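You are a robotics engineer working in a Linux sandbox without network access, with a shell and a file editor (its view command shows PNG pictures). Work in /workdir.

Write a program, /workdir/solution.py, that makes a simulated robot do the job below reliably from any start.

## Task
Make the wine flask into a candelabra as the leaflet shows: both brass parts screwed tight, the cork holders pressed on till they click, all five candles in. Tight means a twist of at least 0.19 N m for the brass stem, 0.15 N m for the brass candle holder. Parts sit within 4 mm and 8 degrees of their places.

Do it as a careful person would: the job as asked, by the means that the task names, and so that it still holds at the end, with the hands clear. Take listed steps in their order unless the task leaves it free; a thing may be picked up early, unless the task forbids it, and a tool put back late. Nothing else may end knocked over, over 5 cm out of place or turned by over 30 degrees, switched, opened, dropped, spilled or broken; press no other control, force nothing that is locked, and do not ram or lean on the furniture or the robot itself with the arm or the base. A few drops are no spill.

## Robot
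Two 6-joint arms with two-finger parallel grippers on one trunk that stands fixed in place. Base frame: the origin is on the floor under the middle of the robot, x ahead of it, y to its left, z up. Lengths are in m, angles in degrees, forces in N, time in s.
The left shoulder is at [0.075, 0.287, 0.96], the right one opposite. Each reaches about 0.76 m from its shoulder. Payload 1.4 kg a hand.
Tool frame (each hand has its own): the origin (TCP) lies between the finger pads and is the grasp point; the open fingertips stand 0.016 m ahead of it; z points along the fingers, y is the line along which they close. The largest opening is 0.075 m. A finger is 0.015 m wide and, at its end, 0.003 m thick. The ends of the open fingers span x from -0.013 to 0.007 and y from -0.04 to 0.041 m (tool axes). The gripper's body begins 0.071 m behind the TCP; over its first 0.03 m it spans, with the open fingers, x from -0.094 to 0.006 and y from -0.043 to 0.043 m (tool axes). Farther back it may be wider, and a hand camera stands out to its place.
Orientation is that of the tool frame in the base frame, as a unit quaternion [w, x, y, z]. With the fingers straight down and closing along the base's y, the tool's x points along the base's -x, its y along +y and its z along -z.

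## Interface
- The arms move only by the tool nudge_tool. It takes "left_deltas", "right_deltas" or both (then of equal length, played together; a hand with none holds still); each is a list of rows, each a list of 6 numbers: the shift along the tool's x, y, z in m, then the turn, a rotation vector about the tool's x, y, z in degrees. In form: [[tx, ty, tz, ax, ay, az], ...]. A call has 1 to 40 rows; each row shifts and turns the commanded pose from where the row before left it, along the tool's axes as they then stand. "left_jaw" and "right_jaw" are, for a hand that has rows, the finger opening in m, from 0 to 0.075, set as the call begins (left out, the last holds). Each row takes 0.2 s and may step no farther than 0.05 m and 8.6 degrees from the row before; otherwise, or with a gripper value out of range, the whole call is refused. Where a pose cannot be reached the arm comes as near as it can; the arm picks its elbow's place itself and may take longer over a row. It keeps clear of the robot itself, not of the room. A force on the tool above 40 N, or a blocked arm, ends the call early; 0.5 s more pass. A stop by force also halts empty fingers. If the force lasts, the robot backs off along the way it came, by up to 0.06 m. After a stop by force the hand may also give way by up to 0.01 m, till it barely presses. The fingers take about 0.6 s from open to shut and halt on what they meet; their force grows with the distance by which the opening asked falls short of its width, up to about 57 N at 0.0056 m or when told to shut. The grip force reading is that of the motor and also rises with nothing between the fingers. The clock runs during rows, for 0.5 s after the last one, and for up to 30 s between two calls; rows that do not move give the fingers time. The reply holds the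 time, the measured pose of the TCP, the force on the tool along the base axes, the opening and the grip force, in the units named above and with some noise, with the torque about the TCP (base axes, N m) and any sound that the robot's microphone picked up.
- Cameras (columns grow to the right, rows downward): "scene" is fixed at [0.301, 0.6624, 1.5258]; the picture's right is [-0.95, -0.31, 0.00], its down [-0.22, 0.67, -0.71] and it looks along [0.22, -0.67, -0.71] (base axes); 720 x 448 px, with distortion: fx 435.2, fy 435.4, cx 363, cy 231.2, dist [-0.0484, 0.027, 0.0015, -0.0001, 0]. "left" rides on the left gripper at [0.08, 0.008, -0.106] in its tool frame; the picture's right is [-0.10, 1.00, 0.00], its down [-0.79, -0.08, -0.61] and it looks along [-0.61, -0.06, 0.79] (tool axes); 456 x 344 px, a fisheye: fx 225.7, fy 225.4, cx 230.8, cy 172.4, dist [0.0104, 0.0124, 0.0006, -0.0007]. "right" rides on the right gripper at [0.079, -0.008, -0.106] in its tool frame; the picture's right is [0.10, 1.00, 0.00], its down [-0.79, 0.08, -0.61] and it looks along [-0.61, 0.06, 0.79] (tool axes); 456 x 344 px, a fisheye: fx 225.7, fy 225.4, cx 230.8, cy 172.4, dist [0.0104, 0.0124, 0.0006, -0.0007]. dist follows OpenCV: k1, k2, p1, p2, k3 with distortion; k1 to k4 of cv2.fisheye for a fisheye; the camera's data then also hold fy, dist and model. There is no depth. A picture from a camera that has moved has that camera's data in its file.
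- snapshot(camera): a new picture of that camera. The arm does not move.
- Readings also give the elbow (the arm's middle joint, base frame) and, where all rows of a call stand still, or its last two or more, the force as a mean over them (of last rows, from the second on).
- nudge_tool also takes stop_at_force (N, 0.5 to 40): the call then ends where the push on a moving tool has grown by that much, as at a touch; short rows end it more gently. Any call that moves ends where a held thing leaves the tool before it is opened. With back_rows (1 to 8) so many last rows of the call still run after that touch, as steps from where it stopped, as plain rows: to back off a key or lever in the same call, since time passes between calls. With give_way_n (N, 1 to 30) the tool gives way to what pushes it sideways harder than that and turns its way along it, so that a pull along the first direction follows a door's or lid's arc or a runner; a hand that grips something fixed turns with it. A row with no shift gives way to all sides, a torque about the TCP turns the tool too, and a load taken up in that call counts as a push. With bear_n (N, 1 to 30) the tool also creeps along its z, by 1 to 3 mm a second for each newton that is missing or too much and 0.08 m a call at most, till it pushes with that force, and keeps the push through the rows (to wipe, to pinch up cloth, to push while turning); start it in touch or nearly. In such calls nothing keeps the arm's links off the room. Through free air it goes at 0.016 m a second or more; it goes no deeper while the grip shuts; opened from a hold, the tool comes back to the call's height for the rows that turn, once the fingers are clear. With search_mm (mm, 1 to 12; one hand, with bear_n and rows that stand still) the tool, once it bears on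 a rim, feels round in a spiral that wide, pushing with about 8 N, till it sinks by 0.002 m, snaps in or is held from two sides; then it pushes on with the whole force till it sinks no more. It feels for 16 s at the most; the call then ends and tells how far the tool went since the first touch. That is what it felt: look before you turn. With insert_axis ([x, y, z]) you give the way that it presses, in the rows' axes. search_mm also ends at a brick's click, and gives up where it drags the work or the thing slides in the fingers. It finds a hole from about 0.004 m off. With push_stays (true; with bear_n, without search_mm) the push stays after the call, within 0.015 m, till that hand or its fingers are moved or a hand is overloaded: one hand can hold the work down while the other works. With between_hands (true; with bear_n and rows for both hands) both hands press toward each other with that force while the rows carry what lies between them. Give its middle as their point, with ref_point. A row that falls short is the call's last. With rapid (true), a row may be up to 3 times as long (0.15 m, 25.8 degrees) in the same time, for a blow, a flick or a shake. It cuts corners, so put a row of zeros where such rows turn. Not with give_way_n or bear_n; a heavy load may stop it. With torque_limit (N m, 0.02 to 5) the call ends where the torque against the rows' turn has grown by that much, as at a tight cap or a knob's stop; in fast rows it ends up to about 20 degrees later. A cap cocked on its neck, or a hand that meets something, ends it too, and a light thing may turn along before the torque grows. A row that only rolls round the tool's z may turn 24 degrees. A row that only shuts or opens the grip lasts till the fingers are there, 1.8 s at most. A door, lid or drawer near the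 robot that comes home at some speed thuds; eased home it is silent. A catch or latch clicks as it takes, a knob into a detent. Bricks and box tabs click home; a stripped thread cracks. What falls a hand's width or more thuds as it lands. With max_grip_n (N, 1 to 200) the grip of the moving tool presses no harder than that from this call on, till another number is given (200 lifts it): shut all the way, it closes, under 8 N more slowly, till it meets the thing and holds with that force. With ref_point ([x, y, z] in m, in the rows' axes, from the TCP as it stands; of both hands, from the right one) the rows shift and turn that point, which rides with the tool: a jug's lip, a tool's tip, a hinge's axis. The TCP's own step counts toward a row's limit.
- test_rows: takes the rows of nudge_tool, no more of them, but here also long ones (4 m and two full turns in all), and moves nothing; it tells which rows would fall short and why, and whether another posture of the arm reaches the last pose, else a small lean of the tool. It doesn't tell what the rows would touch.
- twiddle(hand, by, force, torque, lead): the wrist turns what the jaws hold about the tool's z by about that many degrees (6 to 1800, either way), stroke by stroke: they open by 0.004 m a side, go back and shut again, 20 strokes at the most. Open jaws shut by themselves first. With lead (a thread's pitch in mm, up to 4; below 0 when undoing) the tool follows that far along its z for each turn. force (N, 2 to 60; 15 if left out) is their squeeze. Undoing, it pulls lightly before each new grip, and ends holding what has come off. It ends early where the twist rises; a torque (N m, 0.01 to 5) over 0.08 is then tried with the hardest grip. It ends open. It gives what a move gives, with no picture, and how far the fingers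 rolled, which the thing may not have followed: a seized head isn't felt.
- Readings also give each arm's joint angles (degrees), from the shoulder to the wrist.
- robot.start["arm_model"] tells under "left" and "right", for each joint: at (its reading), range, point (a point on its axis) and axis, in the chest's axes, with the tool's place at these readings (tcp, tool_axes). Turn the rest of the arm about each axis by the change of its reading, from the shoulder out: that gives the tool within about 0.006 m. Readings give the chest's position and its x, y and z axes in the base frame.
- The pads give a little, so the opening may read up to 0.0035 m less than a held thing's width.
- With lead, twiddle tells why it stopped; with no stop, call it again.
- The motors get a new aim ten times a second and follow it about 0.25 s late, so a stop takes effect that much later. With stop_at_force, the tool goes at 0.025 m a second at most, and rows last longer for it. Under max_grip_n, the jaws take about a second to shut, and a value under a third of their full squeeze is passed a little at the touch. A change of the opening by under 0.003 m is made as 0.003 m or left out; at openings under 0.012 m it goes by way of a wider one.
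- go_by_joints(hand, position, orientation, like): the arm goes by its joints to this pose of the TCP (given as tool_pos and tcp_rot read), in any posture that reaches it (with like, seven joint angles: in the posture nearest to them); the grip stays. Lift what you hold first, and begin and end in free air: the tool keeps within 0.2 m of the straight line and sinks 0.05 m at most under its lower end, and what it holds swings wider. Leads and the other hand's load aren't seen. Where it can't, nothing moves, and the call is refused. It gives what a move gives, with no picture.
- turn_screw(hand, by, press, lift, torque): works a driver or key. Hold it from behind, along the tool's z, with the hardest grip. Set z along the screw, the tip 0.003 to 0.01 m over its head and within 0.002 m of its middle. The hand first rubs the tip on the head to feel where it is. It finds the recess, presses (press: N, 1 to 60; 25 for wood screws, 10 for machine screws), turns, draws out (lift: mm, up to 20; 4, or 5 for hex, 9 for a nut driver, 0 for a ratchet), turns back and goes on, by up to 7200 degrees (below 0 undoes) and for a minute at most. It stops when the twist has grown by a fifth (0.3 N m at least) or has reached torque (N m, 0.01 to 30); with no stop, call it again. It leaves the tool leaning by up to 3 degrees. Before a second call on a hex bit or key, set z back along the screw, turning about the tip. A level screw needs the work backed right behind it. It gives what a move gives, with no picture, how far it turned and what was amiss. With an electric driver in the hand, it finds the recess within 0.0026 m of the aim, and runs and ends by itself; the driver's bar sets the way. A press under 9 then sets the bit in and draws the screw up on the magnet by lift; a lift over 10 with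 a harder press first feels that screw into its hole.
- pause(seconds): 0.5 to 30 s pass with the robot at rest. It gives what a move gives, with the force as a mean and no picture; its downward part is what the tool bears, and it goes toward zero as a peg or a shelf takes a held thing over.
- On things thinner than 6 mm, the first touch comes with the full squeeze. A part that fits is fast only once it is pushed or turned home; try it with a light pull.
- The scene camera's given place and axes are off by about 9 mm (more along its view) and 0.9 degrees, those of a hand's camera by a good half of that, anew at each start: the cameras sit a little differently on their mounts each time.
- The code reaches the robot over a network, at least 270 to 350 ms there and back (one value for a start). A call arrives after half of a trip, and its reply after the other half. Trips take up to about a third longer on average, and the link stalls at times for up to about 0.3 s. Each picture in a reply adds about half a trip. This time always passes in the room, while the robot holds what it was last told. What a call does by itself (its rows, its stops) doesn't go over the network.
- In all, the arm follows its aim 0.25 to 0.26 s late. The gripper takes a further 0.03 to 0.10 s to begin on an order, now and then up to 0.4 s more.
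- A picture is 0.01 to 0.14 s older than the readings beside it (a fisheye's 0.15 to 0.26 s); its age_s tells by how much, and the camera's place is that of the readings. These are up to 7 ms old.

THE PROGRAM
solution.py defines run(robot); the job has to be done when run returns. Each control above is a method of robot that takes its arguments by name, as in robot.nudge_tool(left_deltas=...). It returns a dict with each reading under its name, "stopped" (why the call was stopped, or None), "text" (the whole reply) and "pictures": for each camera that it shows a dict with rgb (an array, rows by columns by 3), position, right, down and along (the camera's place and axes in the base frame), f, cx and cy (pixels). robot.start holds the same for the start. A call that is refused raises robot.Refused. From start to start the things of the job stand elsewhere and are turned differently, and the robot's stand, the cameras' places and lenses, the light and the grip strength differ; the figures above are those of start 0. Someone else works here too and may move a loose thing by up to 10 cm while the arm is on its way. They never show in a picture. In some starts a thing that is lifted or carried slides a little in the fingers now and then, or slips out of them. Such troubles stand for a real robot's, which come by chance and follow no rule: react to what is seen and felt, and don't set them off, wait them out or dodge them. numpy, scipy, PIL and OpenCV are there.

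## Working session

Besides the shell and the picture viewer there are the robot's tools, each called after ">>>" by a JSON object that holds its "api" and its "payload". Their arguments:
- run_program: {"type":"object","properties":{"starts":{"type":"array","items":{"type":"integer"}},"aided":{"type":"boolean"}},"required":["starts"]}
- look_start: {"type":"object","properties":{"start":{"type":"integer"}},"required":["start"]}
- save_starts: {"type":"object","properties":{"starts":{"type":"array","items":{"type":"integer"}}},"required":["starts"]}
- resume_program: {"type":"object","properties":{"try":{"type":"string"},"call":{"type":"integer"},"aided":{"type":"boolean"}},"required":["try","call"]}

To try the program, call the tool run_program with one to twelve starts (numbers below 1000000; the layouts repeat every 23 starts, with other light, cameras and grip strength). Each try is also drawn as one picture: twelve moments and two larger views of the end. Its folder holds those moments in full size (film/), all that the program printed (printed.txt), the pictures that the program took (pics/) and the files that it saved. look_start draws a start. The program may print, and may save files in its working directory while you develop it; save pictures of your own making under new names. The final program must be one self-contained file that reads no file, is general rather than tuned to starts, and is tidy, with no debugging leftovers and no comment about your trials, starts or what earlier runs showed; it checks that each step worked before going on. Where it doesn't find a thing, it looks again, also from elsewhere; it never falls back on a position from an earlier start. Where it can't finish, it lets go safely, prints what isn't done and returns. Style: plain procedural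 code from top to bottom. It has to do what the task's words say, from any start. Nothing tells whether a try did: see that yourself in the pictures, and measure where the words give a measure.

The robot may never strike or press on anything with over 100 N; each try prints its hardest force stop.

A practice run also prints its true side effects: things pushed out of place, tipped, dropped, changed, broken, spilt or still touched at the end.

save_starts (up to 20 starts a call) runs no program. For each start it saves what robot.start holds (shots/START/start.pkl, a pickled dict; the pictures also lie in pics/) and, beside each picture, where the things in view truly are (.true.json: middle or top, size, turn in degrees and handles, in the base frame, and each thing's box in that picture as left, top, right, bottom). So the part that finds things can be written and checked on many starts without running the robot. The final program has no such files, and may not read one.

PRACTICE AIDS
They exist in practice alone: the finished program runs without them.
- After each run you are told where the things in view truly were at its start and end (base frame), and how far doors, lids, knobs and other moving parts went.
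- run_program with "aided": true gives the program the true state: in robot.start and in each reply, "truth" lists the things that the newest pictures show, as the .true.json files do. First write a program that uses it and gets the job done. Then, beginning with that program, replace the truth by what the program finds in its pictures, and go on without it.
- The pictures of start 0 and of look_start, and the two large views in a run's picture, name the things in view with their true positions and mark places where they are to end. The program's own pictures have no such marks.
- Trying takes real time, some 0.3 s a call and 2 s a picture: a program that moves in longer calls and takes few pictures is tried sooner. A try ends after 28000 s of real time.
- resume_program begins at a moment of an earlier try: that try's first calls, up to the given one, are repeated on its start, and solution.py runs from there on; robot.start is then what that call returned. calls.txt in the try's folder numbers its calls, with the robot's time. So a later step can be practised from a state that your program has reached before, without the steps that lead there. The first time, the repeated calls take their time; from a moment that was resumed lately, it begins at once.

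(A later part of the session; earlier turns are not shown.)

```bash
cd /workdir && cat src/c_shapes.py src/d_scene.py src/e_vision.py
```

```text
# ---------------------------------------------------------------- shapes

STEP = 1.0                                  # spacing of the points along an edge
FACETS = level(np.arange(24) * 15.0)
NO_SHAPE = dict(sign=np.zeros(0), planes=np.zeros((0, 26, 4)), bounds=np.zeros((0, 7)),
                edges=np.zeros((0, 6)), sides=np.zeros((0, 4)), core=np.zeros((0, 3)))


def along(a, b):
    """Evenly spaced points between a and b."""
    count = int(norm(b - a) / STEP) + 1
    return a + np.outer((np.arange(count) + 0.5) / count, b - a)


def lathe(*profile, x=0.0, sign=1, rims=(0, -1)):
    """Convex pieces turned about an upright axis from (radius, height) pairs; sign -1 makes a hollow."""
    profile = np.array(profile, float)
    pieces = []
    for (r0, z0), (r1, z1) in zip(profile, profile[1:]):
        slope = (r1 - r0) / (z1 - z0)
        walls = np.c_[FACETS - slope * UP, slope * z0 - 0.99 * r0 - x * FACETS[:, 0]]
        sides = along(np.array([x, r0, z0, slope]), np.array([x, r1, z1, slope]))
        pieces.append(dict(sign=[sign], planes=[np.r_[walls, [[0, 0, -1, z0], [0, 0, 1, -z1]]]], sides=sides,
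                           bounds=[[x, 0, (z0 + z1) / 2, 0, 0, (z1 - z0) / 2, max(r0, r1)]]))
    for r, z in profile[list(rims)]:
        out = level(np.linspace(0, 360, int(2 * np.pi * r / STEP), endpoint=False))
        pieces.append(dict(edges=np.c_[r * out + [x, 0, z], np.cross(UP, out)]))
    return pieces


def loft(*sections, sign=1):
    """Convex pieces between level rectangles, each given as (z, x0, x1, y0, y1)."""
    rings = np.array([[(x0, y0, z), (x1, y0, z), (x1, y1, z), (x0, y1, z)] for z, x0, x1, y0, y1 in sections], float)
    lines = [(ring[k - 1], ring[k]) for ring in rings[[0, -1]] for k in range(4)]
    pieces = []
    for bottom, top in zip(rings, rings[1:]):
        corners = np.r_[bottom, top]
        lines += zip(bottom, top)
        pieces.append(dict(sign=[sign], planes=[np.resize(ConvexHull(corners).equations, (26, 4))],
                           bounds=[np.r_[corners.min(0) + corners.max(0), np.ptp(corners, axis=0), 0] / 2]))
    return pieces + [dict(edges=along(np.r_[a, unit(b - a)], np.r_[b, unit(b - a)])) for a, b in lines]


def drum(radius, z0, z1, **settings):
    return lathe((radius, z0), (radius, z1), **settings)


def bore(radius, z0, z1, **settings):
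    return drum(radius, z0, z1, sign=-1, **settings)


def block(length, width, z0, z1, sign=1):
    return loft(*[(z, -length / 2, length / 2, -width / 2, width / 2) for z in (z0, z1)], sign=sign)


def shape(pieces, colour=None, coloured_from=-np.inf):
    """Joins pieces. The colour is given by the lowest and highest hue, saturation and brightness."""
    form = {key: np.concatenate([none] + [piece.get(key, none) for piece in pieces]) for key, none in NO_SHAPE.items()}
    bounds = form['bounds'] = form['bounds'][form['sign'] > 0]
    half = bounds[:, 3:6] + bounds[:, 6:] * [1, 1, 0]
    low, high = (bounds[:, :3] - half).min(0), (bounds[:, :3] + half).max(0)
    points = np.random.default_rng(0).uniform(np.maximum(low, [-np.inf, -np.inf, coloured_from]), high, (600, 3))
    inside = ((form['planes'] @ np.c_[points, np.ones(600)].T).max(1) < -2).any(0)
    hoops = [r * FACETS[::2] + [x, 0, z] for x, r, z, _ in form['sides'][::-20]]
    skin = np.concatenate([form['edges'][::11, :3], *hoops])
    return dict(form, colour=colour, core=points[inside][:40], skin=skin, middle=(low + high) / 2, size=high - low)


@cache
def fingers(opening, stout=0):
    sections = np.array(FINGER) + [2 * stout, -2 * stout, stout, opening / 2, opening / 2 + stout]
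    return shape(loft(*sections) + loft(*sections * [1, 1, 1, -1, -1]), ((-60, 0, 0), (300, 1, 0.55)))


def taper(colour):
    """Its colour is checked most near its ends, whose short edges are easily mistaken for others."""
    heights = np.array([1.5, 2.5, 3.5, 5, 7, 9, 18, 28, 38, 48, 58, 66, 70, 72, 74, 76])
    core = (heights[:, None, None] * UP + 4 * FACETS[::6]).reshape(-1, 3)
    return dict(shape(lathe((6.5, 0), (6.5, 75), (1.5, 83.5), rims=(0,)), colour), core=core)


def wooden_arm(notch, web, colour):
    pegs = drum(3, 14, 26.4, x=PEG) + drum(3, 14, 26.4, x=-PEG)
    return shape(block(200, 18, 0, 14) + block(18.4, 18, *notch, sign=-1) + bore(3.45, *web) + pegs, colour)


FINGER = (-63.5, -97, 8, 2.2, 23.6), (-56.5, -60, 8.9, 2.1, 23.2), (-14.8, -27, 7.9, 0, 6.4), (12.5, -7.6, 7, 0, 2)
PALM = shape(loft(*[(z, -75, -14, -30, 30) for z in (-200, -100)], *[(z, -105, 8, -55, 55) for z in (-90, -61)]))
PEG = 86.0
WOODEN = ('dark', 'pale')
CANDLES = ('red', 'white')
SLOTS = np.arange(-2, 3) * 36.0
BRASS = (33, 0.48, 0.1), (75, 1, 9)
WOOD = (28, 0.3, 0.35), (58, 0.68, 9)
SHAPES = {
    'flask': shape(lathe((50, 0), (53.5, 12), (58, 28), (63, 46), (64.2, 62), (61.3, 80), (58, 101), rims=(0,))
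                   + lathe((52, 101), (47, 110), (35.4, 123), (23.5, 136), (16.4, 151), (13.7, 163), (13.2, 176),
                           rims=(0,))
                   + drum(15.9, 176, 182, rims=()) + drum(13.1, 182, 201, rims=(1,)) + bore(8.6, 182, 201, rims=(1,)),
                   ((75, 0.1, 0.08), (150, 0.6, 0.5)), coloured_from=105),
    'stem': shape(drum(18, 0, 22) + bore(14.5, 0, 16, rims=(0,)) + drum(3, 22, 82, rims=(1,)), BRASS),
    'pan': shape(drum(29, 0, 10) + bore(27.4, 2.5, 10, rims=(0,)) + drum(9, 2.5, 10.4, rims=(1,))
                 + bore(3.3, 0, 10.4), ((5, 0.33, 0.2), (31, 1, 9))),
    'dark': wooden_arm((7, 14), (0, 7), ((5, 0.18, 0.12), (60, 0.62, 0.7))),
    'pale': wooden_arm((0, 7), (7, 14), WOOD),
    'bead': shape(lathe((10.5, 0), (13, 7), (13, 17), (10.5, 24)) + bore(3.3, 0, 24), ((-35, 0.15, 0.1), (12, 0.7, 1))),
    'dish': shape(drum(22, 0, 9) + bore(20.4, 2, 9, rims=(0,)) + bore(3.4, 0, 2), ((-60, 0, 0.45), (300, 0.11, 9))),
    'holder': shape(drum(13.8, 0, 28) + bore(7.2, 16, 28, rims=(1,)) + bore(3.3, 0, 10, rims=(0,)), BRASS),
    'cork': shape(drum(12, 0, 28) + bore(7.2, 16, 28, rims=(1,)) + bore(3.3, 0, 10, rims=(0,)),
                  ((25, 0.28, 0.15), (64, 0.85, 9))),
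    'red': taper(((-25, 0.4, 0.1), (17, 1, 9))),
    'white': taper(((-60, 0, 0.4), (110, 0.25, 9))),
    'rack': shape(block(184, 44, 0, 21), WOOD),
}


# ---------------------------------------------------------------- what is where: a Kalman filter over arms and things

THINGS = []
ERROR_SPREAD = np.r_[[1.2, 1.2, 1.2, 2.5, 2.5, 3], [0, .05, .12, .2, .25, .2], [.3] * 6, [5, 3, 3], [.4, .4]]
ERROR_MEAN = np.r_[[0] * 6, [0, .05, 0, .4, .6, .1], [.25, .35, .9, .5, .25, 0], [0, 0, 0], [0, 0]]
PLAY = np.array([0.15, 0.15, 0.15, 0.2, 0.2, 0.2])          # what a joint may be off by from one pose to the next
ON_TABLE = np.array([1, 1, 0.005, 0.01, 0.01, 0.4])         # how a thing that stands on the table may be off


def begin_scene(pictures):
    JOB.update(spread=np.diag(np.tile(np.r_[ERROR_SPREAD, PLAY], 2) ** 2), fallen=set(), unseen=np.ones(GRID.shape[:2]))
    for number, hand in enumerate(HANDS):
        arm, picture = ARM[hand], pictures[hand]
        arm.update(at=slice(29 * number, 29 * number + 29), errors=np.r_[ERROR_MEAN, np.zeros(6)], looked=joints(hand))
        p, R = forward(hand, arm['read'])
        axes = Rotation.from_matrix(np.c_[picture['right'], picture['down'], picture['along']]).as_matrix()
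        on_hand = (np.array(picture['position']) * 1000 - p) @ R, R.T @ axes
        arm.update(cast=1, white=np.full(3, 140, np.float32))
        balance(arm, np.float32(picture['rgb']), (55, 0.08, 60), (200, 0.45, 300))
        arm['cast'] = arm['white'] / arm['white'][1]
        arm['camera'] = place(dict(number=-1), hand, *on_hand, [5, 4, 5, 0.45, 0.45, 0.45])
        for kind, form in (('fingers', fingers(round(arm['opening'], 1))), ('palm', PALM)):
            arm[kind] = place(dict(number=-1, kind=kind, form=form), hand, np.zeros(3), np.eye(3), np.zeros(6))


def place(thing, parent, p, R, spread):
    """Sets a thing's pose on its parent (None, a hand or a thing), and how far off it may be."""
    if 'at' not in thing:
        thing['at'] = slice(len(JOB['spread']), len(JOB['spread']) + 6)
        JOB['spread'] = np.pad(JOB['spread'], (0, 6))
    thing.update(parent=parent, p=np.array(p, float), R=R)
    JOB['spread'][thing['at']] = JOB['spread'][:, thing['at']] = 0
    loosen(thing, spread)
    return thing


def add(kind, parent, p, R, spread):
    thing = dict(number=len(JOB['spread']), kind=kind, form=SHAPES[kind], belief=0.0, tints=[], mounted=False)
    THINGS.append(place(thing, parent, p, R, spread))
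    return thing


def hang(thing, parent, spread):
    """Lets a thing ride on another parent from now on."""
    (p, R), (origin, axes) = pose(thing), pose(parent)
    place(thing, parent, (p - origin) @ axes, axes.T @ R, spread)


def variance(spread):
    """A spread has one number for each unknown, or one column for each way in which they may change together."""
    return np.diag(np.square(spread)) if np.ndim(spread) == 1 else spread @ spread.T


def loosen(thing, spread):
    JOB['spread'][thing['at'], thing['at']] += variance(spread)


def pose(node):
    if node is None:
        return np.zeros(3), np.eye(3)
    if isinstance(node, str):
        return tool(node)
    p, R = pose(node['parent'])
    return p + R @ node['p'], R @ node['R']


def spot(node, point):
    p, R = pose(node)
    return p + R @ np.asarray(point, float)


def middle(thing):
    return spot(thing, thing['form']['middle'])


def tilt(thing):
    return between(pose(thing)[1][:, 2], UP)


def every(*kinds):
    return [thing for thing in THINGS if thing['kind'] in kinds]


def others(*things):
    return [thing for thing in THINGS if thing not in things]


def mounted(*kinds):
    return [thing for thing in every(*kinds) if thing['mounted']]


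def rides_on(node, thing):
    return node is thing or (isinstance(node, dict) and rides_on(node['parent'], thing))


def forget(thing):
    THINGS[:] = [other for other in THINGS if not rides_on(other, thing)]


def clearance(points, things):
    """About how far each point is from the nearest of these things."""
    least = np.full(points.shape[:-1], 90.0)
    for thing in things:
        form, (p, R) = thing['form'], pose(thing)
        local = (points - p) @ R
        near = (abs(local - form['middle']) < form['size'] / 2 + 90).all(-1)
        beyond = abs(local[near][:, None] - form['bounds'][:, :3]) - form['bounds'][:, 3:6]
        aside = norm(beyond[..., :2].clip(0)) - form['bounds'][:, 6]
        least[near] = np.minimum(least[near], np.hypot(aside.clip(0), beyond[..., 2].clip(0)).min(1, initial=90))
    return least


def sensitivity(node, point):
    """How a point that rides on the node shifts, and how the node turns, with each unknown."""
    J = np.zeros((6, len(JOB['spread'])))
    while isinstance(node, dict):
        R = pose(node['parent'])[1]
        lever = np.radians(np.cross(R.T, point - pose(node)[0]).T)
        J[:, node['at']] = np.block([[R, lever], [np.zeros((3, 3)), R]])
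        node = node['parent']
    if node:
        p, R = true_pose(node, joints(node), nudged(ARM[node]['errors']))
        p = p + R @ ((point - p[0]) @ R[0])
        J[:, ARM[node]['at']] = np.c_[p[1:] - p[0], turn_vector(R[1:] @ R[0].T)].T / 0.01
    return J


def learn(J, weight, pull, error):
    """Kalman update from a fit with these normal equations and this error of its own."""
    gain = JOB['spread'] @ J.T @ np.linalg.inv(np.eye(len(J)) + weight @ (J @ JOB['spread'] @ J.T + error))
    change = gain @ pull
    JOB['spread'] -= gain @ weight @ J @ JOB['spread']
    JOB['spread'] = (JOB['spread'] + JOB['spread'].T) / 2
    for arm in ARM.values():
        arm['errors'] = arm['errors'] + change[arm['at']]
    for thing in THINGS + [arm['camera'] for arm in ARM.values()]:
        thing['p'] = thing['p'] + change[thing['at']][:3]
        thing['R'] = turn(change[thing['at']][3:]) @ thing['R']


def allow_for_play():
    """The farther an arm has gone since the last picture, the less is known of its joints' play."""
    for hand, arm in ARM.items():
        kept = np.exp(-norm(joints(hand) - arm['looked']) / 25 - 0.3 * arm.pop('moved', 0))
        play_at = np.arange(29)[23:] + arm['at'].start
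        arm['errors'][23:] *= kept
        JOB['spread'][play_at] *= kept
        JOB['spread'][:, play_at] *= kept
        loosen(arm, np.sqrt(1 - kept ** 2) * np.r_[0.01 * ERROR_SPREAD, PLAY])
        arm['looked'] = joints(hand)
        arm['fingers']['form'] = fingers(round(arm['opening'], 1))



# ---------------------------------------------------------------- matching shapes to pictures

def balance(arm, rgb, *table_colour):
    """Tells from the green table how white looks to an arm's camera."""
    table = cv2.inRange(cv2.cvtColor(rgb / arm['cast'], cv2.COLOR_RGB2HSV), *table_colour) > 0
    if table.sum() > 2000:
        arm['white'] = np.median(rgb[table], 0) / np.float32([0.78, 1, 0.89])


def develop(hand, raw):
    """Prepares a hand camera's picture: its edges by direction, its colours and its rays."""
    rgb = np.asarray(raw['rgb'], np.float32)
    picture = dict(hand=hand, camera=ARM[hand]['camera'], focal=np.array([raw['f'], raw['fy']]),
                   centre=np.array([raw['cx'], raw['cy']]), bend=np.r_[1, raw['dist']][::-1])
    tone = cv2.GaussianBlur(130 * (rgb / 130) ** 1.9, (0, 0), 0.6) + 25
    tone = picture['tone'] = 2.5 * tone - 1.5 * tone.mean(2, keepdims=True)
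    light = 32 * cv2.blur(tone, (5, 5)).mean(2, keepdims=True)
    dx, dy = (cv2.Scharr(tone, -1, *order) / light for order in ((1, 0), (0, 1)))
    across = np.array([((c * dx + s * dy) ** 2).sum(2) for c, s, _ in level(np.arange(8) * 22.5).astype(np.float32)])
    picture['edges'] = across / (across + 3 * np.roll(across, 4, 0) + 0.05 ** 2)
    pixels = np.stack(np.meshgrid(np.arange(rgb.shape[1]), np.arange(rgb.shape[0])), -1)
    flat = (pixels - picture['centre']) / picture['focal']
    angles = np.linspace(0, 1.5, 200)
    angle = np.interp(norm(flat), angles * np.polyval(picture['bend'], angles ** 2), angles)[..., None]
    picture['rays'] = np.concatenate([unit(flat) * np.sin(angle), np.cos(angle)], -1)
    picture['framed'] = framed(picture, pixels)
    smooth = cv2.GaussianBlur(rgb, (0, 0), 0.8) + 1
    balance(ARM[hand], smooth, (130, 0.15, 50), (175, 0.35, 300))
    hsv = cv2.cvtColor(smooth / ARM[hand]['white'], cv2.COLOR_RGB2HSV)
    hsv[..., 0] = wrap(hsv[..., 0] - 120) + 120
    picture['hsv'] = hsv
    return picture


def coloured(picture, colour):
    return cv2.inRange(picture['hsv'], *np.array(colour, float)) > 0


def framed(picture, pixels):
    size = picture['tone'].shape[1::-1]
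    return ((pixels > 2) & (pixels < np.subtract(size, 3))).all(-1) & (norm(pixels - picture['centre']) < 245)


def project(picture, eye, points):
    v = (points - eye[0]) @ eye[1]
    angle = np.arctan2(norm(v[..., :2]), v[..., 2])[..., None]
    return picture['centre'] + picture['focal'] * unit(v[..., :2]) * angle * np.polyval(picture['bend'], angle ** 2)


def behind(form, p, R, eye, points):
    """Which points are hidden from the eye by a shape at this pose."""
    start, ray = (eye - p) @ R, (points - eye) @ R
    share = np.clip(ray @ (form['middle'] - start) / norm(ray) ** 2, 0, 1)
    near = norm(start + share[:, None] * ray - form['middle']) < norm(form['size']) / 2
    if near.any():
        rate = form['planes'][..., :3] @ ray[near].T + 1e-9
        cut = -(form['planes'] @ np.r_[start, 1])[..., None] / rate
        through = np.where(rate > 0, cut, 1).min(1).clip(0, 1) - np.where(rate < 0, cut, 0).max(1).clip(0, 1)
        near[near] = form['sign'] @ through.clip(0) * norm(ray[near]) > 0.7
    return near


def blockers(hand, *but):
    """All that can be in the way of a hand's camera; the other hand's fingers are taken a little stouter."""
    other = ARM[OTHER[hand]]
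    stout = dict(other['fingers'], form=fingers(round(other['opening']), 2))
    things = THINGS + [ARM[hand]['fingers'], ARM[hand]['palm'], stout, other['palm']]
    return [(thing['form'], *pose(thing)) for thing in things if all(thing['at'] != left_out['at'] for left_out in but)]


def in_sight(picture, eye, points, solids):
    clear = framed(picture, project(picture, eye, points))
    for solid in solids:
        clear[clear] = ~behind(*solid, eye[0], points[clear])
    return clear


def outline(form, p, R, eye):
    """Points and directions of the edges and silhouettes that a shape shows to the eye."""
    local = (eye - p) @ R
    stride = max(1, round(norm(local - form['middle']) / 100 / STEP)) if len(form['planes']) else 1
    x, r, z, slope = form['sides'][::stride].T
    cosine = (r + slope * (local[2] - z)) / np.hypot(local[0] - x, local[1])
    rows = [form['edges'][::stride]]
    for side in (-1, 1):
        out = level(np.degrees(np.arctan2(local[1], local[0] - x) + side * np.arccos(cosine.clip(-1, 1))))
        rows.append(np.c_[r[:, None] * out + np.c_[x, 0 * x, z], slope[:, None] * out + UP][abs(cosine) < 1])
    rows = np.concatenate(rows)
    rows = rows[~behind(form, np.zeros(3), np.eye(3), local, rows[:, :3])]
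    return p + rows[:, :3] @ R.T, rows[:, 3:] @ R.T


def as_one(picture, things, focus):
    """What a picture shows of the outlines of several things around a point, as one thing that moves with the first."""
    eye, (p, R), edges = pose(picture['camera']), pose(things[0]), []
    for thing in things:
        points, directions = outline(thing['form'], *pose(thing), eye[0])
        clear = in_sight(picture, eye, points, blockers(picture['hand'], thing))
        near = norm(points - focus) < 0.6 * norm(eye[0] - focus)
        edges.append(np.c_[(points - p) @ R, directions @ R][clear & near])
    form = dict(NO_SHAPE, edges=np.concatenate(edges), middle=(focus - p) @ R, size=np.full(3, 30), rough=True)
    return dict(things[0], form=form, parts=things)


def nearest_edges(picture, pixels, normals, reach):
    """How far along each normal the picture has an edge, and how clear that edge is."""
    steps = np.arange(-reach - 1, reach + 1.1, 0.5)
    sideways = np.array([-1, 0, 1])[:, None, None, None] * (normals[:, None, ::-1] * [1, -1])
    places = (pixels[:, None] + steps[:, None] * normals[:, None] + sideways).astype(np.float32)
    profile = np.mean([cv2.remap(picture['tone'], at, None, cv2.INTER_CUBIC, borderMode=cv2.BORDER_REPLICATE)
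                       for at in places], 0)
    slope = norm(profile[:, 2:] - profile[:, :-2]) / profile.mean((1, 2))[:, None]
    before, here, after = slope[:, :-2], slope[:, 1:-1], slope[:, 2:]
    peak = here * ((here >= before) & (here > after))
    miss = steps[2:-2] + 0.25 * (after - before) / np.maximum(2 * here - before - after, 1e-6) * (peak > 0)
    best = np.arange(len(pixels)), (np.sqrt(peak) * np.exp(-(miss / reach) ** 2)).argmax(1)
    return miss[best], peak[best] ** 2 / (peak[best] ** 2 + 0.04 ** 2)


def leverage(normals):
    """Weights by which the few points at the ends of a long outline count as much as its sides."""
    weights = (normals @ np.linalg.inv(normals.T @ normals / len(normals) + 0.05 * np.eye(2)) * normals).sum(1)
    return weights / weights.sum()


def vote(picture, form, pixels, normals, core, motion):
    """The mix of these motions at which the outline meets most edges and the core most of its colour."""
    mean = motion.mean(0)
    by_shift = mean @ np.linalg.inv(mean.T @ mean + 0.1 * np.eye(2))
    warp = np.matvec((np.eye(len(mean)) - by_shift @ mean.T) @ (motion - mean), normals)
    _, sizes, modes = np.linalg.svd(warp / np.sqrt(len(warp)), full_matrices=False)
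    reach = np.minimum(3 * norm(mean.T) + 1, 45).astype(int)
    shifts = np.mgrid[-reach[0]:reach[0] + 1, -reach[1]:reach[1] + 1].reshape(2, -1).T
    last = np.subtract(picture['tone'].shape[1::-1], 1)
    base = -0.008 * norm(shifts @ by_shift.T) ** 2
    if len(core):
        x, y = (core.round().astype(int) + shifts[:, None]).clip(0, last).T
        base += 0.5 * coloured(picture, form['colour'])[y, x].mean(0)
    some = slice(None, None, len(pixels) // 200 + 1)
    way = (heading(normals[some]) / 22.5).round().astype(int)[:, None] % 8
    steps, results = min(int(1.3 * sizes[0]), 6), []
    for amount in np.arange(-steps, steps + 1) * 2.5 / max(steps, 2):
        x, y = ((pixels + amount * modes[0] @ motion)[some].round().astype(int) + shifts[:, None]).clip(0, last).T
        votes = leverage(normals[some]) @ picture['edges'][way, y, x] + base - 0.008 * amount ** 2
        results.append((votes.max(), amount, by_shift @ shifts[votes.argmax()] + amount * modes[0]))
    return max(results)[2]


def fitting_error(form, R, ray, focal):
    """What blur, shadows and gleams may add to a fit's shift, turn and stoutness."""
    grain = norm(ray) / focal
    blur = ((0.5 if 'rough' in form else 0.15) * grain) ** 2 * np.eye(3)
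    depth = np.outer(ray, ray) * ((0.4 * grain + 0.5) / form['size'].max()) ** 2
    turned = (55 * grain) ** 2 / (norm(form['size']) ** 2 - form['size'] ** 2)
    return block_diag(blur + depth, R * turned @ R.T, 0.4 ** 2)


def match(picture, form, p, R, spread, solids, focus=None):
    """Fits a shape to the picture, from a pose that may be off by spread (shift and turn at its focus)."""
    eye = pose(picture['camera'])
    pivot = form['middle'] if focus is None else (focus - p) @ R
    centre = p + R @ pivot
    error = fitting_error(form, R, centre - eye[0], picture['focal'][0])
    spread = np.pad(spread, (0, 1)) + error
    change = np.zeros(7)
    for reach in (0, 4, 3, 2, 1.5, 1.5):
        axes = turn(change[3:6]) @ R
        origin = centre + change[:3] - axes @ pivot
        points, directions = outline(form, origin, axes, eye[0])
        clear = in_sight(picture, eye, points, solids)
        shown = clear.sum() / max(len(clear), 1)
        if focus is not None:
            clear &= norm(points - focus) < 60
        if clear.sum() < 10:
            return dict(score=0, colour=0, shown=0, surprise=0, merit=0)
        points, directions = points[clear], directions[clear]
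        pixels = project(picture, eye, points)
        by_shift = (project(picture, eye, points[:, None] + 0.1 * np.eye(3)) - pixels[:, None]) / 0.1
        by_turn = np.radians(np.cross((points - centre - change[:3])[..., None], by_shift, axis=1))
        motion = np.concatenate([by_shift, by_turn], 1)
        normals = unit(np.vecmat(directions, by_shift))[:, ::-1] * [1, -1]
        core = origin + form['core'] @ axes.T
        core = project(picture, eye, core[in_sight(picture, eye, core, solids)])
        if not reach:
            unit_changes = np.linalg.cholesky(spread[:6, :6])
            change[:6] = unit_changes @ vote(picture, form, pixels, normals, core, unit_changes.T @ motion)
            continue
        outward = np.sign(((pixels - project(picture, eye, centre + change[:3])) * normals).sum(1))
        J = np.c_[np.matvec(motion, normals), outward]
        pixels = pixels + change[6].clip(-1, 1) * outward[:, None] * normals
        miss, clarity = nearest_edges(picture, pixels, normals, reach)
        weights = clarity / (1 + (miss / (0.4 * reach)) ** 2) / (0.6 ** 2 + len(J) / 400)
        weight, pull = J.T * weights @ J, J.T * weights @ (miss + J @ change)
        change = spread @ np.linalg.solve(np.eye(7) + weight @ spread, pull)
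    x, y = pixels.round().astype(int).T
    aligned = picture['edges'][(heading(normals) / 22.5).round().astype(int) % 8, y, x]
    x, y = core.round().astype(int).T
    score = leverage(normals) @ (np.sqrt(clarity * aligned) * np.exp(-miss ** 2))
    surprise = change @ np.linalg.solve(spread, change)
    return dict(p=origin, R=axes, weight=weight, pull=pull, error=error, pixels=pixels, shown=shown, change=change,
                score=score, surprise=surprise, merit=score - 0.004 * surprise, tints=picture['hsv'][y, x],
                colour=coloured(picture, form['colour'])[y, x].mean() if len(core) else 1)


def track(picture, thing, focus=None, least=0.5, upset=None, of=None):
    """Looks for a thing where it is expected and learns from a good fit. If it fits poorly there,
    it may have been upset by that much, itself or with the thing that it is part of."""
    centre = middle(thing) if focus is None else focus
    J = sensitivity(thing, centre) - sensitivity(picture['camera'], centre)
    spread, solids = J @ JOB['spread'] @ J.T, blockers(picture['hand'], *thing.get('parts', [thing]))
    fit = dict(match(picture, thing['form'], *pose(thing), spread, solids, focus), upset=False)
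    if upset is not None and fit['merit'] < (0.72 if focus is None else least):
        own = J[:, (of or thing)['at']]
        other = match(picture, thing['form'], *pose(thing), spread + own @ variance(upset) @ own.T, solids, focus)
        if other['merit'] > fit['merit'] + 0.08 + 0.5 * max(fit['colour'] - other['colour'], 0):
            fit = dict(other, upset=True)
    fit['good'] = fit['score'] > least + 0.05 * fit['upset'] and fit['surprise'] < 30
    if thing['parent'] is None and focus is None:
        fit['good'] &= fit['colour'] > 0.2 + 0.1 * fit['upset'] and fit['shown'] > 0.4
    if fit['good']:
        if fit['upset']:
            loosen(of or thing, upset)
        doubt = max(1, 9 - 10 * fit['score']) * max(1, fit['surprise'] / 6)
        learn(np.pad(J, ((0, 1), (0, 0))), fit['weight'] / doubt, fit['pull'] / doubt, fit['error'] * doubt)
    note(picture, thing, fit)
    return fit


def photograph(hand):
    allow_for_play()
    return develop(hand, JOB['robot'].snapshot(camera=hand)['pictures'][hand])
```

```bash
cd /workdir && cat exp/drop.py; cat f.sh; cat tools/dr.py; python3 tools/dr.py 52; cat b.sh
```

```text
_SEATS = dict(stem=(189, 12), pan=(206.5, 60), dark=(217, 49.6), pale=(217, 42.6), bead=(231, 35.6), holder=(261.5, 5), dish=(231, 12.4), cork=(233, 10.4), red=(249, 12), white=(274, 12))
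_T = {}


def _goal(kind):
    z, entry = _SEATS[kind]
    base = dict(parent=None, p=every('flask')[0]['p'].copy(), R=np.eye(3))
    return base, z * UP + (kind in ('dish', 'cork', 'red')) * PEG * level(_T['way']), entry


def _hover(thing):
    base, seat, entry = _goal(thing['kind'])
    p, R = seat_pose(thing['kind'], base, seat)
    return holding(thing, p + (entry + HOVER) * UP, handiest(thing, p, R, entry + HOVER))


def toss(kind):
    _T.update(way=90 * DICE.integers(4), ok=False)
    for t in THINGS:
        t['mounted'] = t['kind'] == 'flask'
    KIT[kind] = _KIT[kind] - _T.get(kind, 0)
    if not KIT[kind]:
        return
    thing = bring(kind, *_goal(kind))
    hand = thing['parent']
    path = route(hand, *_hover(thing))
    q = np.concatenate([np.linspace(a, b, int(norm((b - a) * SWEEP) / 5) + 2) for a, b in zip(path, path[1:])])
    legs = np.concatenate([[k] * (int(norm((b - a) * SWEEP) / 5) + 2) for k, (a, b) in enumerate(zip(path, path[1:]))])
    n = int(DICE.uniform(0.1, 0.7) * len(q))
    take(hand, np.r_[path[:legs[n] + 1], q[n:n + 1]])
    p, R = tool(hand)
    swing = DICE.choice([-1, 1]) * DICE.uniform(45, 70) * (pose(thing)[1][:, 0] if kind in WOODEN else level(DICE.uniform(0, 360)))
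    for s in (1, -1, 0.6, -0.6):
        path = route(hand, p + 30 * UP, turn(s * swing) @ R)
        if path is not None:
            take(hand, path)
            break
    say('TOSS', kind, middle(thing).round(), tilt(thing))
    ARM[hand].update(held=None, load=0 * UP)
    grip(hand, OPEN)
    JOB['fallen'].add(kind)
    mislay(thing)
    for t in every(kind):
        t['mounted'] = True
    _T['ok'] = True
    clear_hands()


def regain(kind):
    if not _T['ok']:
        return
    if len(every(kind)) < KIT[kind]:
        search([kind], 3)
    thing = bring(kind, *_goal(kind))
    hand = thing['parent']
    travel(hand, *_hover(thing))
    check_hold(photograph(hand), thing)
    near = min(_LOG[-1][2].get('truth') or [dict(centre=[0, 0, 0], name='?', tilt=-1)], key=lambda t: norm(np.array(t.get('centre', [0, 0, 0])) * 1e3 - middle(thing)))
    say('RESULT', kind, near['name'], near['tilt'], norm(np.array(near['centre']) * 1e3 - middle(thing)), JOB['setbacks'])
    _T['ok'] = False
    clear_hands()


def attempt(action, *arguments):
    _WANT.update(range(14, 2000))
    for count in range(7):
        JOB['setbacks'] = count + (action is regain)
        try:
            for thing in every('flask', 'rack') if JOB['setbacks'] else ():
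                look_at(middle(thing))
            action(*arguments)
            return True
        except Exception as trouble:
            say('TROUBLE', trouble, '' if isinstance(trouble, RuntimeError) else _tb.format_exc())
            clear_hands()
            keep()
            if count > 3 or 'was found' in str(trouble):
                break
    say('RESULT FAILED', action.__name__, arguments)
    if action is regain and len(every(*arguments)) < KIT[arguments[0]]:
        _T[arguments[0]] = _T.get(arguments[0], 0) + 1
        KIT[arguments[0]] -= 1
    return True


def seed():
    global DICE
    DICE = np.random.default_rng(int(abs(every('flask')[0]['p'][1]) * 1000))
    order = ['dark', 'holder', 'cork', 'pale', 'dish', 'red', *DICE.permutation(['stem', 'bead', 'pan', 'white'])[:2]]
    JOB['steps'] += [('%s %s' % (f.__name__, kind), f, str(kind)) for kind in DICE.permutation(order) for f in (toss, regain)]


_KIT = dict(KIT)
STEPS[2:] = [('seed', seed)]
#!/bin/bash
# f.sh run from to [extra filter]
awk -F'[[|]' -v a=$2 -v b=$3 '$2+0>=a && $2+0<=b' /workdir/runs/0${1%_*}_start${1#*_}/say.txt | grep -v "${4:- tap \|  see\|  hold\|   at \|  line }" | cut -c1-${W:-170}
import glob,re,sys,collections
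tot=collections.defaultdict(lambda:[0,0])
for d in sorted(glob.glob('runs/0%s_*'%sys.argv[1])):
    cur=[];print('==',d[-3:])
    for s in open(d+'/say.txt'):
        m=re.match(r'\[(\d+)\|(\d+)\] (.*)',s)
        if not m: continue
        c,p,t=m.groups();w=t.split()
        if t.startswith('TOSS'): 
            if any('!' in x for x in cur): print('   (pre)',' '.join(cur)[:200])
            cur=['%s@%s|%s'%(w[1],c,p)];kind=w[1]
        elif t.startswith('search'): cur.append('s')
        elif t.startswith('fetch'): cur.append('f%s'%w[-1][:-3])
        elif t.startswith('put'): cur.append('p')
        elif t.startswith(('TROUBLE','CLEARING')): cur.append('!'+' '.join(w[-4:]))
        elif t.startswith('RESULT'):
            ok='FAILED' not in t and float(w[-3])<20
            if 'toss' not in t: tot[kind][0]+=ok;tot[kind][1]+=1
            if not ok or len(sys.argv)>2 or sum('!' in x for x in cur)>1: print('  ',' '.join(cur).replace('s s','ss').replace('s s','ss')[:230],'=>',' '.join(w[-3:]))
            cur=[]
    if cur: print('   (cut)',' '.join(cur)[:200])
print(dict(tot))
== 207
   cork@221|58 s f51 !not where it was !cannot be got at !cannot be got at !cannot be got at !cannot be got at => FAILED regain ('cork',)
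   pale@311|74 s f45 p f45 p f45 p f45 p f45 p !bring the pale arm => FAILED regain ('pale',)
   dark@486|123 sssssssssssssss !dark arm was found => FAILED regain ('dark',)
   red@637|159 f0 => 179 9.29 1
   dish@700|174 sssssssssssssss !drip dish was found => FAILED regain ('dish',)
   (cut) p
== 208
   pan@66|14 s f35 p f5 !not where it wassssssssssssssss !copper pan was found => FAILED regain ('pan',)
   dish@210|47 sssssssssssssss !drip dish was found => FAILED regain ('dish',)
   pale@312|68 sssssssssssssss !pale arm was found => FAILED regain ('pale',)
   cork@492|111 s f40 => 140 275.28 1
   (pre) p f40 !not where it was s f40
   white@705|163 sssssssssssssss !white candle was found => FAILED regain ('white',)
== 209
   pale@139|36 s f15 p f0 p f30 p f20 p f45 p !bring the pale arm => FAILED regain ('pale',)
   pan@291|78 sssssssssssssss !copper pan was found => FAILED regain ('pan',)
   red@482|124 f10 => 179 3.86 1
   (pre) p !where it was put f40
   dark@718|184 s f45 p f50 !arm was not caught s f15 p f45 p f45 p f30 p f30 p !bring the dark arm => FAILED regain ('dark',)
   (cut) p
== 210
   (pre) f30 p f35 p f35 p f25 p f35 !not where it was s s s f40
   dish@674|168 s f45 => 178 11.91 1
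   (cut) p
== 211
   (pre) p f35 !now the measured one s f35 !not where it was f30
   holder@311|76 !cannot be got at f40 !not where it was f30 p f25 => 2 8.28 3
   dark@428|104 sssssssssssssss !dark arm was found => FAILED regain ('dark',)
   cork@705|172 f35 !not where it was f40 !the other way round f35 => 90 288.34 3
   (cut) p
== 212
   f35 p f35 p f40 p f30 !not where it wasssss f30 p f25 p !where it was put !flask was not found !flask was not found !flask was not found => FAILED set_flask ()
   !(most recent call last): !(most recent call last): !(most recent call last): !(most recent call last): !(most recent call last): => FAILED seed ()
== 213
   holder@385|102 !cannot be got at f40 p f0 !the other way round f50 p f40 => 1 5.82 3
   red@576|151 f15 p f30 => 179 9.88 1
   dish@664|173 sssssssssssssss !drip dish was found => FAILED regain ('dish',)
   (cut) p
== 214
   holder@207|57 s !cannot be got at !cannot be got at !cannot be got at !cannot be got at !cannot be got at => FAILED regain ('holder',)
   (pre) p f35 !now the measured one f35
   dish@497|123 sssssssssssssss !drip dish was found => FAILED regain ('dish',)
   dark@613|151 sssss f15 p f15 p f0 p f15 p f30 p !bring the dark arm => FAILED regain ('dark',)
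   white@941|235 sssssssssssssss !white candle was found => FAILED regain ('white',)
== 215
   holder@130|31 s f27 !not where it wass !cannot be got at f28 !not where it wass f22 !not where it wass !cannot be got at => FAILED regain ('holder',)
   pale@252|53 sssssssssssssss !pale arm was found => FAILED regain ('pale',)
   (pre) p !where it was put s s f35
   dish@440|95 sssssssssssssss !drip dish was found => FAILED regain ('dish',)
   (pre) p f45 !not where it was f45
   (pre) p !where it was put f40
   (cut) p
== 216
   cork@594|154 sssssssssssssss !cork holder was found => FAILED regain ('cork',)
   holder@689|175 s f35 !not where it wass f50 p !where it was put f40 => 0 5.46 3
   bead@871|220 f15 !not where it was f15 !not where it was f15 p f45 => 2 4.15 3
   (cut) p
== 217
   dark@197|50 sssssssssssssss !dark arm was found => FAILED regain ('dark',)
   (pre) f40 !dish was not caught f35
   bead@404|103 sssssssssssssss !no bead was found => FAILED regain ('bead',)
   (cut) p
== 218
   dark@202|49 sssssssssssssss !dark arm was found => FAILED regain ('dark',)
   bead@381|92 f37 p f35 => 180 5.48 1
   stem@464|114 s !cannot be got at !cannot be got at !cannot be got at !cannot be got at !cannot be got at => FAILED regain ('stem',)
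   cork@680|159 sssssssssssssss !cork holder was found => FAILED regain ('cork',)
   holder@774|180 ssssssssss f30 !the other way round f30 !not where it was f35 !not where it was f50 !not where it wasss f30 !the other way round => FAILED regain ('holder',)
{'cork': [6, 11], 'pale': [7, 11], 'dark': [5, 11], 'holder': [8, 11], 'red': [8, 11], 'dish': [5, 13], 'stem': [3, 4], 'pan': [7, 9], 'white': [3, 5], 'bead': [2, 4]}
#!/bin/bash
# development build; optional arguments: folder:call ... to resume from
cd /workdir; cat src/[a-y]_*.py $EXTRA src/z_dev.py > solution.py
if [ -n "$1" ]; then python3 - "$@" <<'P' >> solution.py
import sys
print('_RESUME =',[(a.split(':')[0],*map(int,a.split(':')[1:])) for a in sys.argv[1:]])
P
fi
[ -n "$LIMIT" ] && echo "_LIMIT = $LIMIT" >> solution.py
python3 -B -c "import solution"
```

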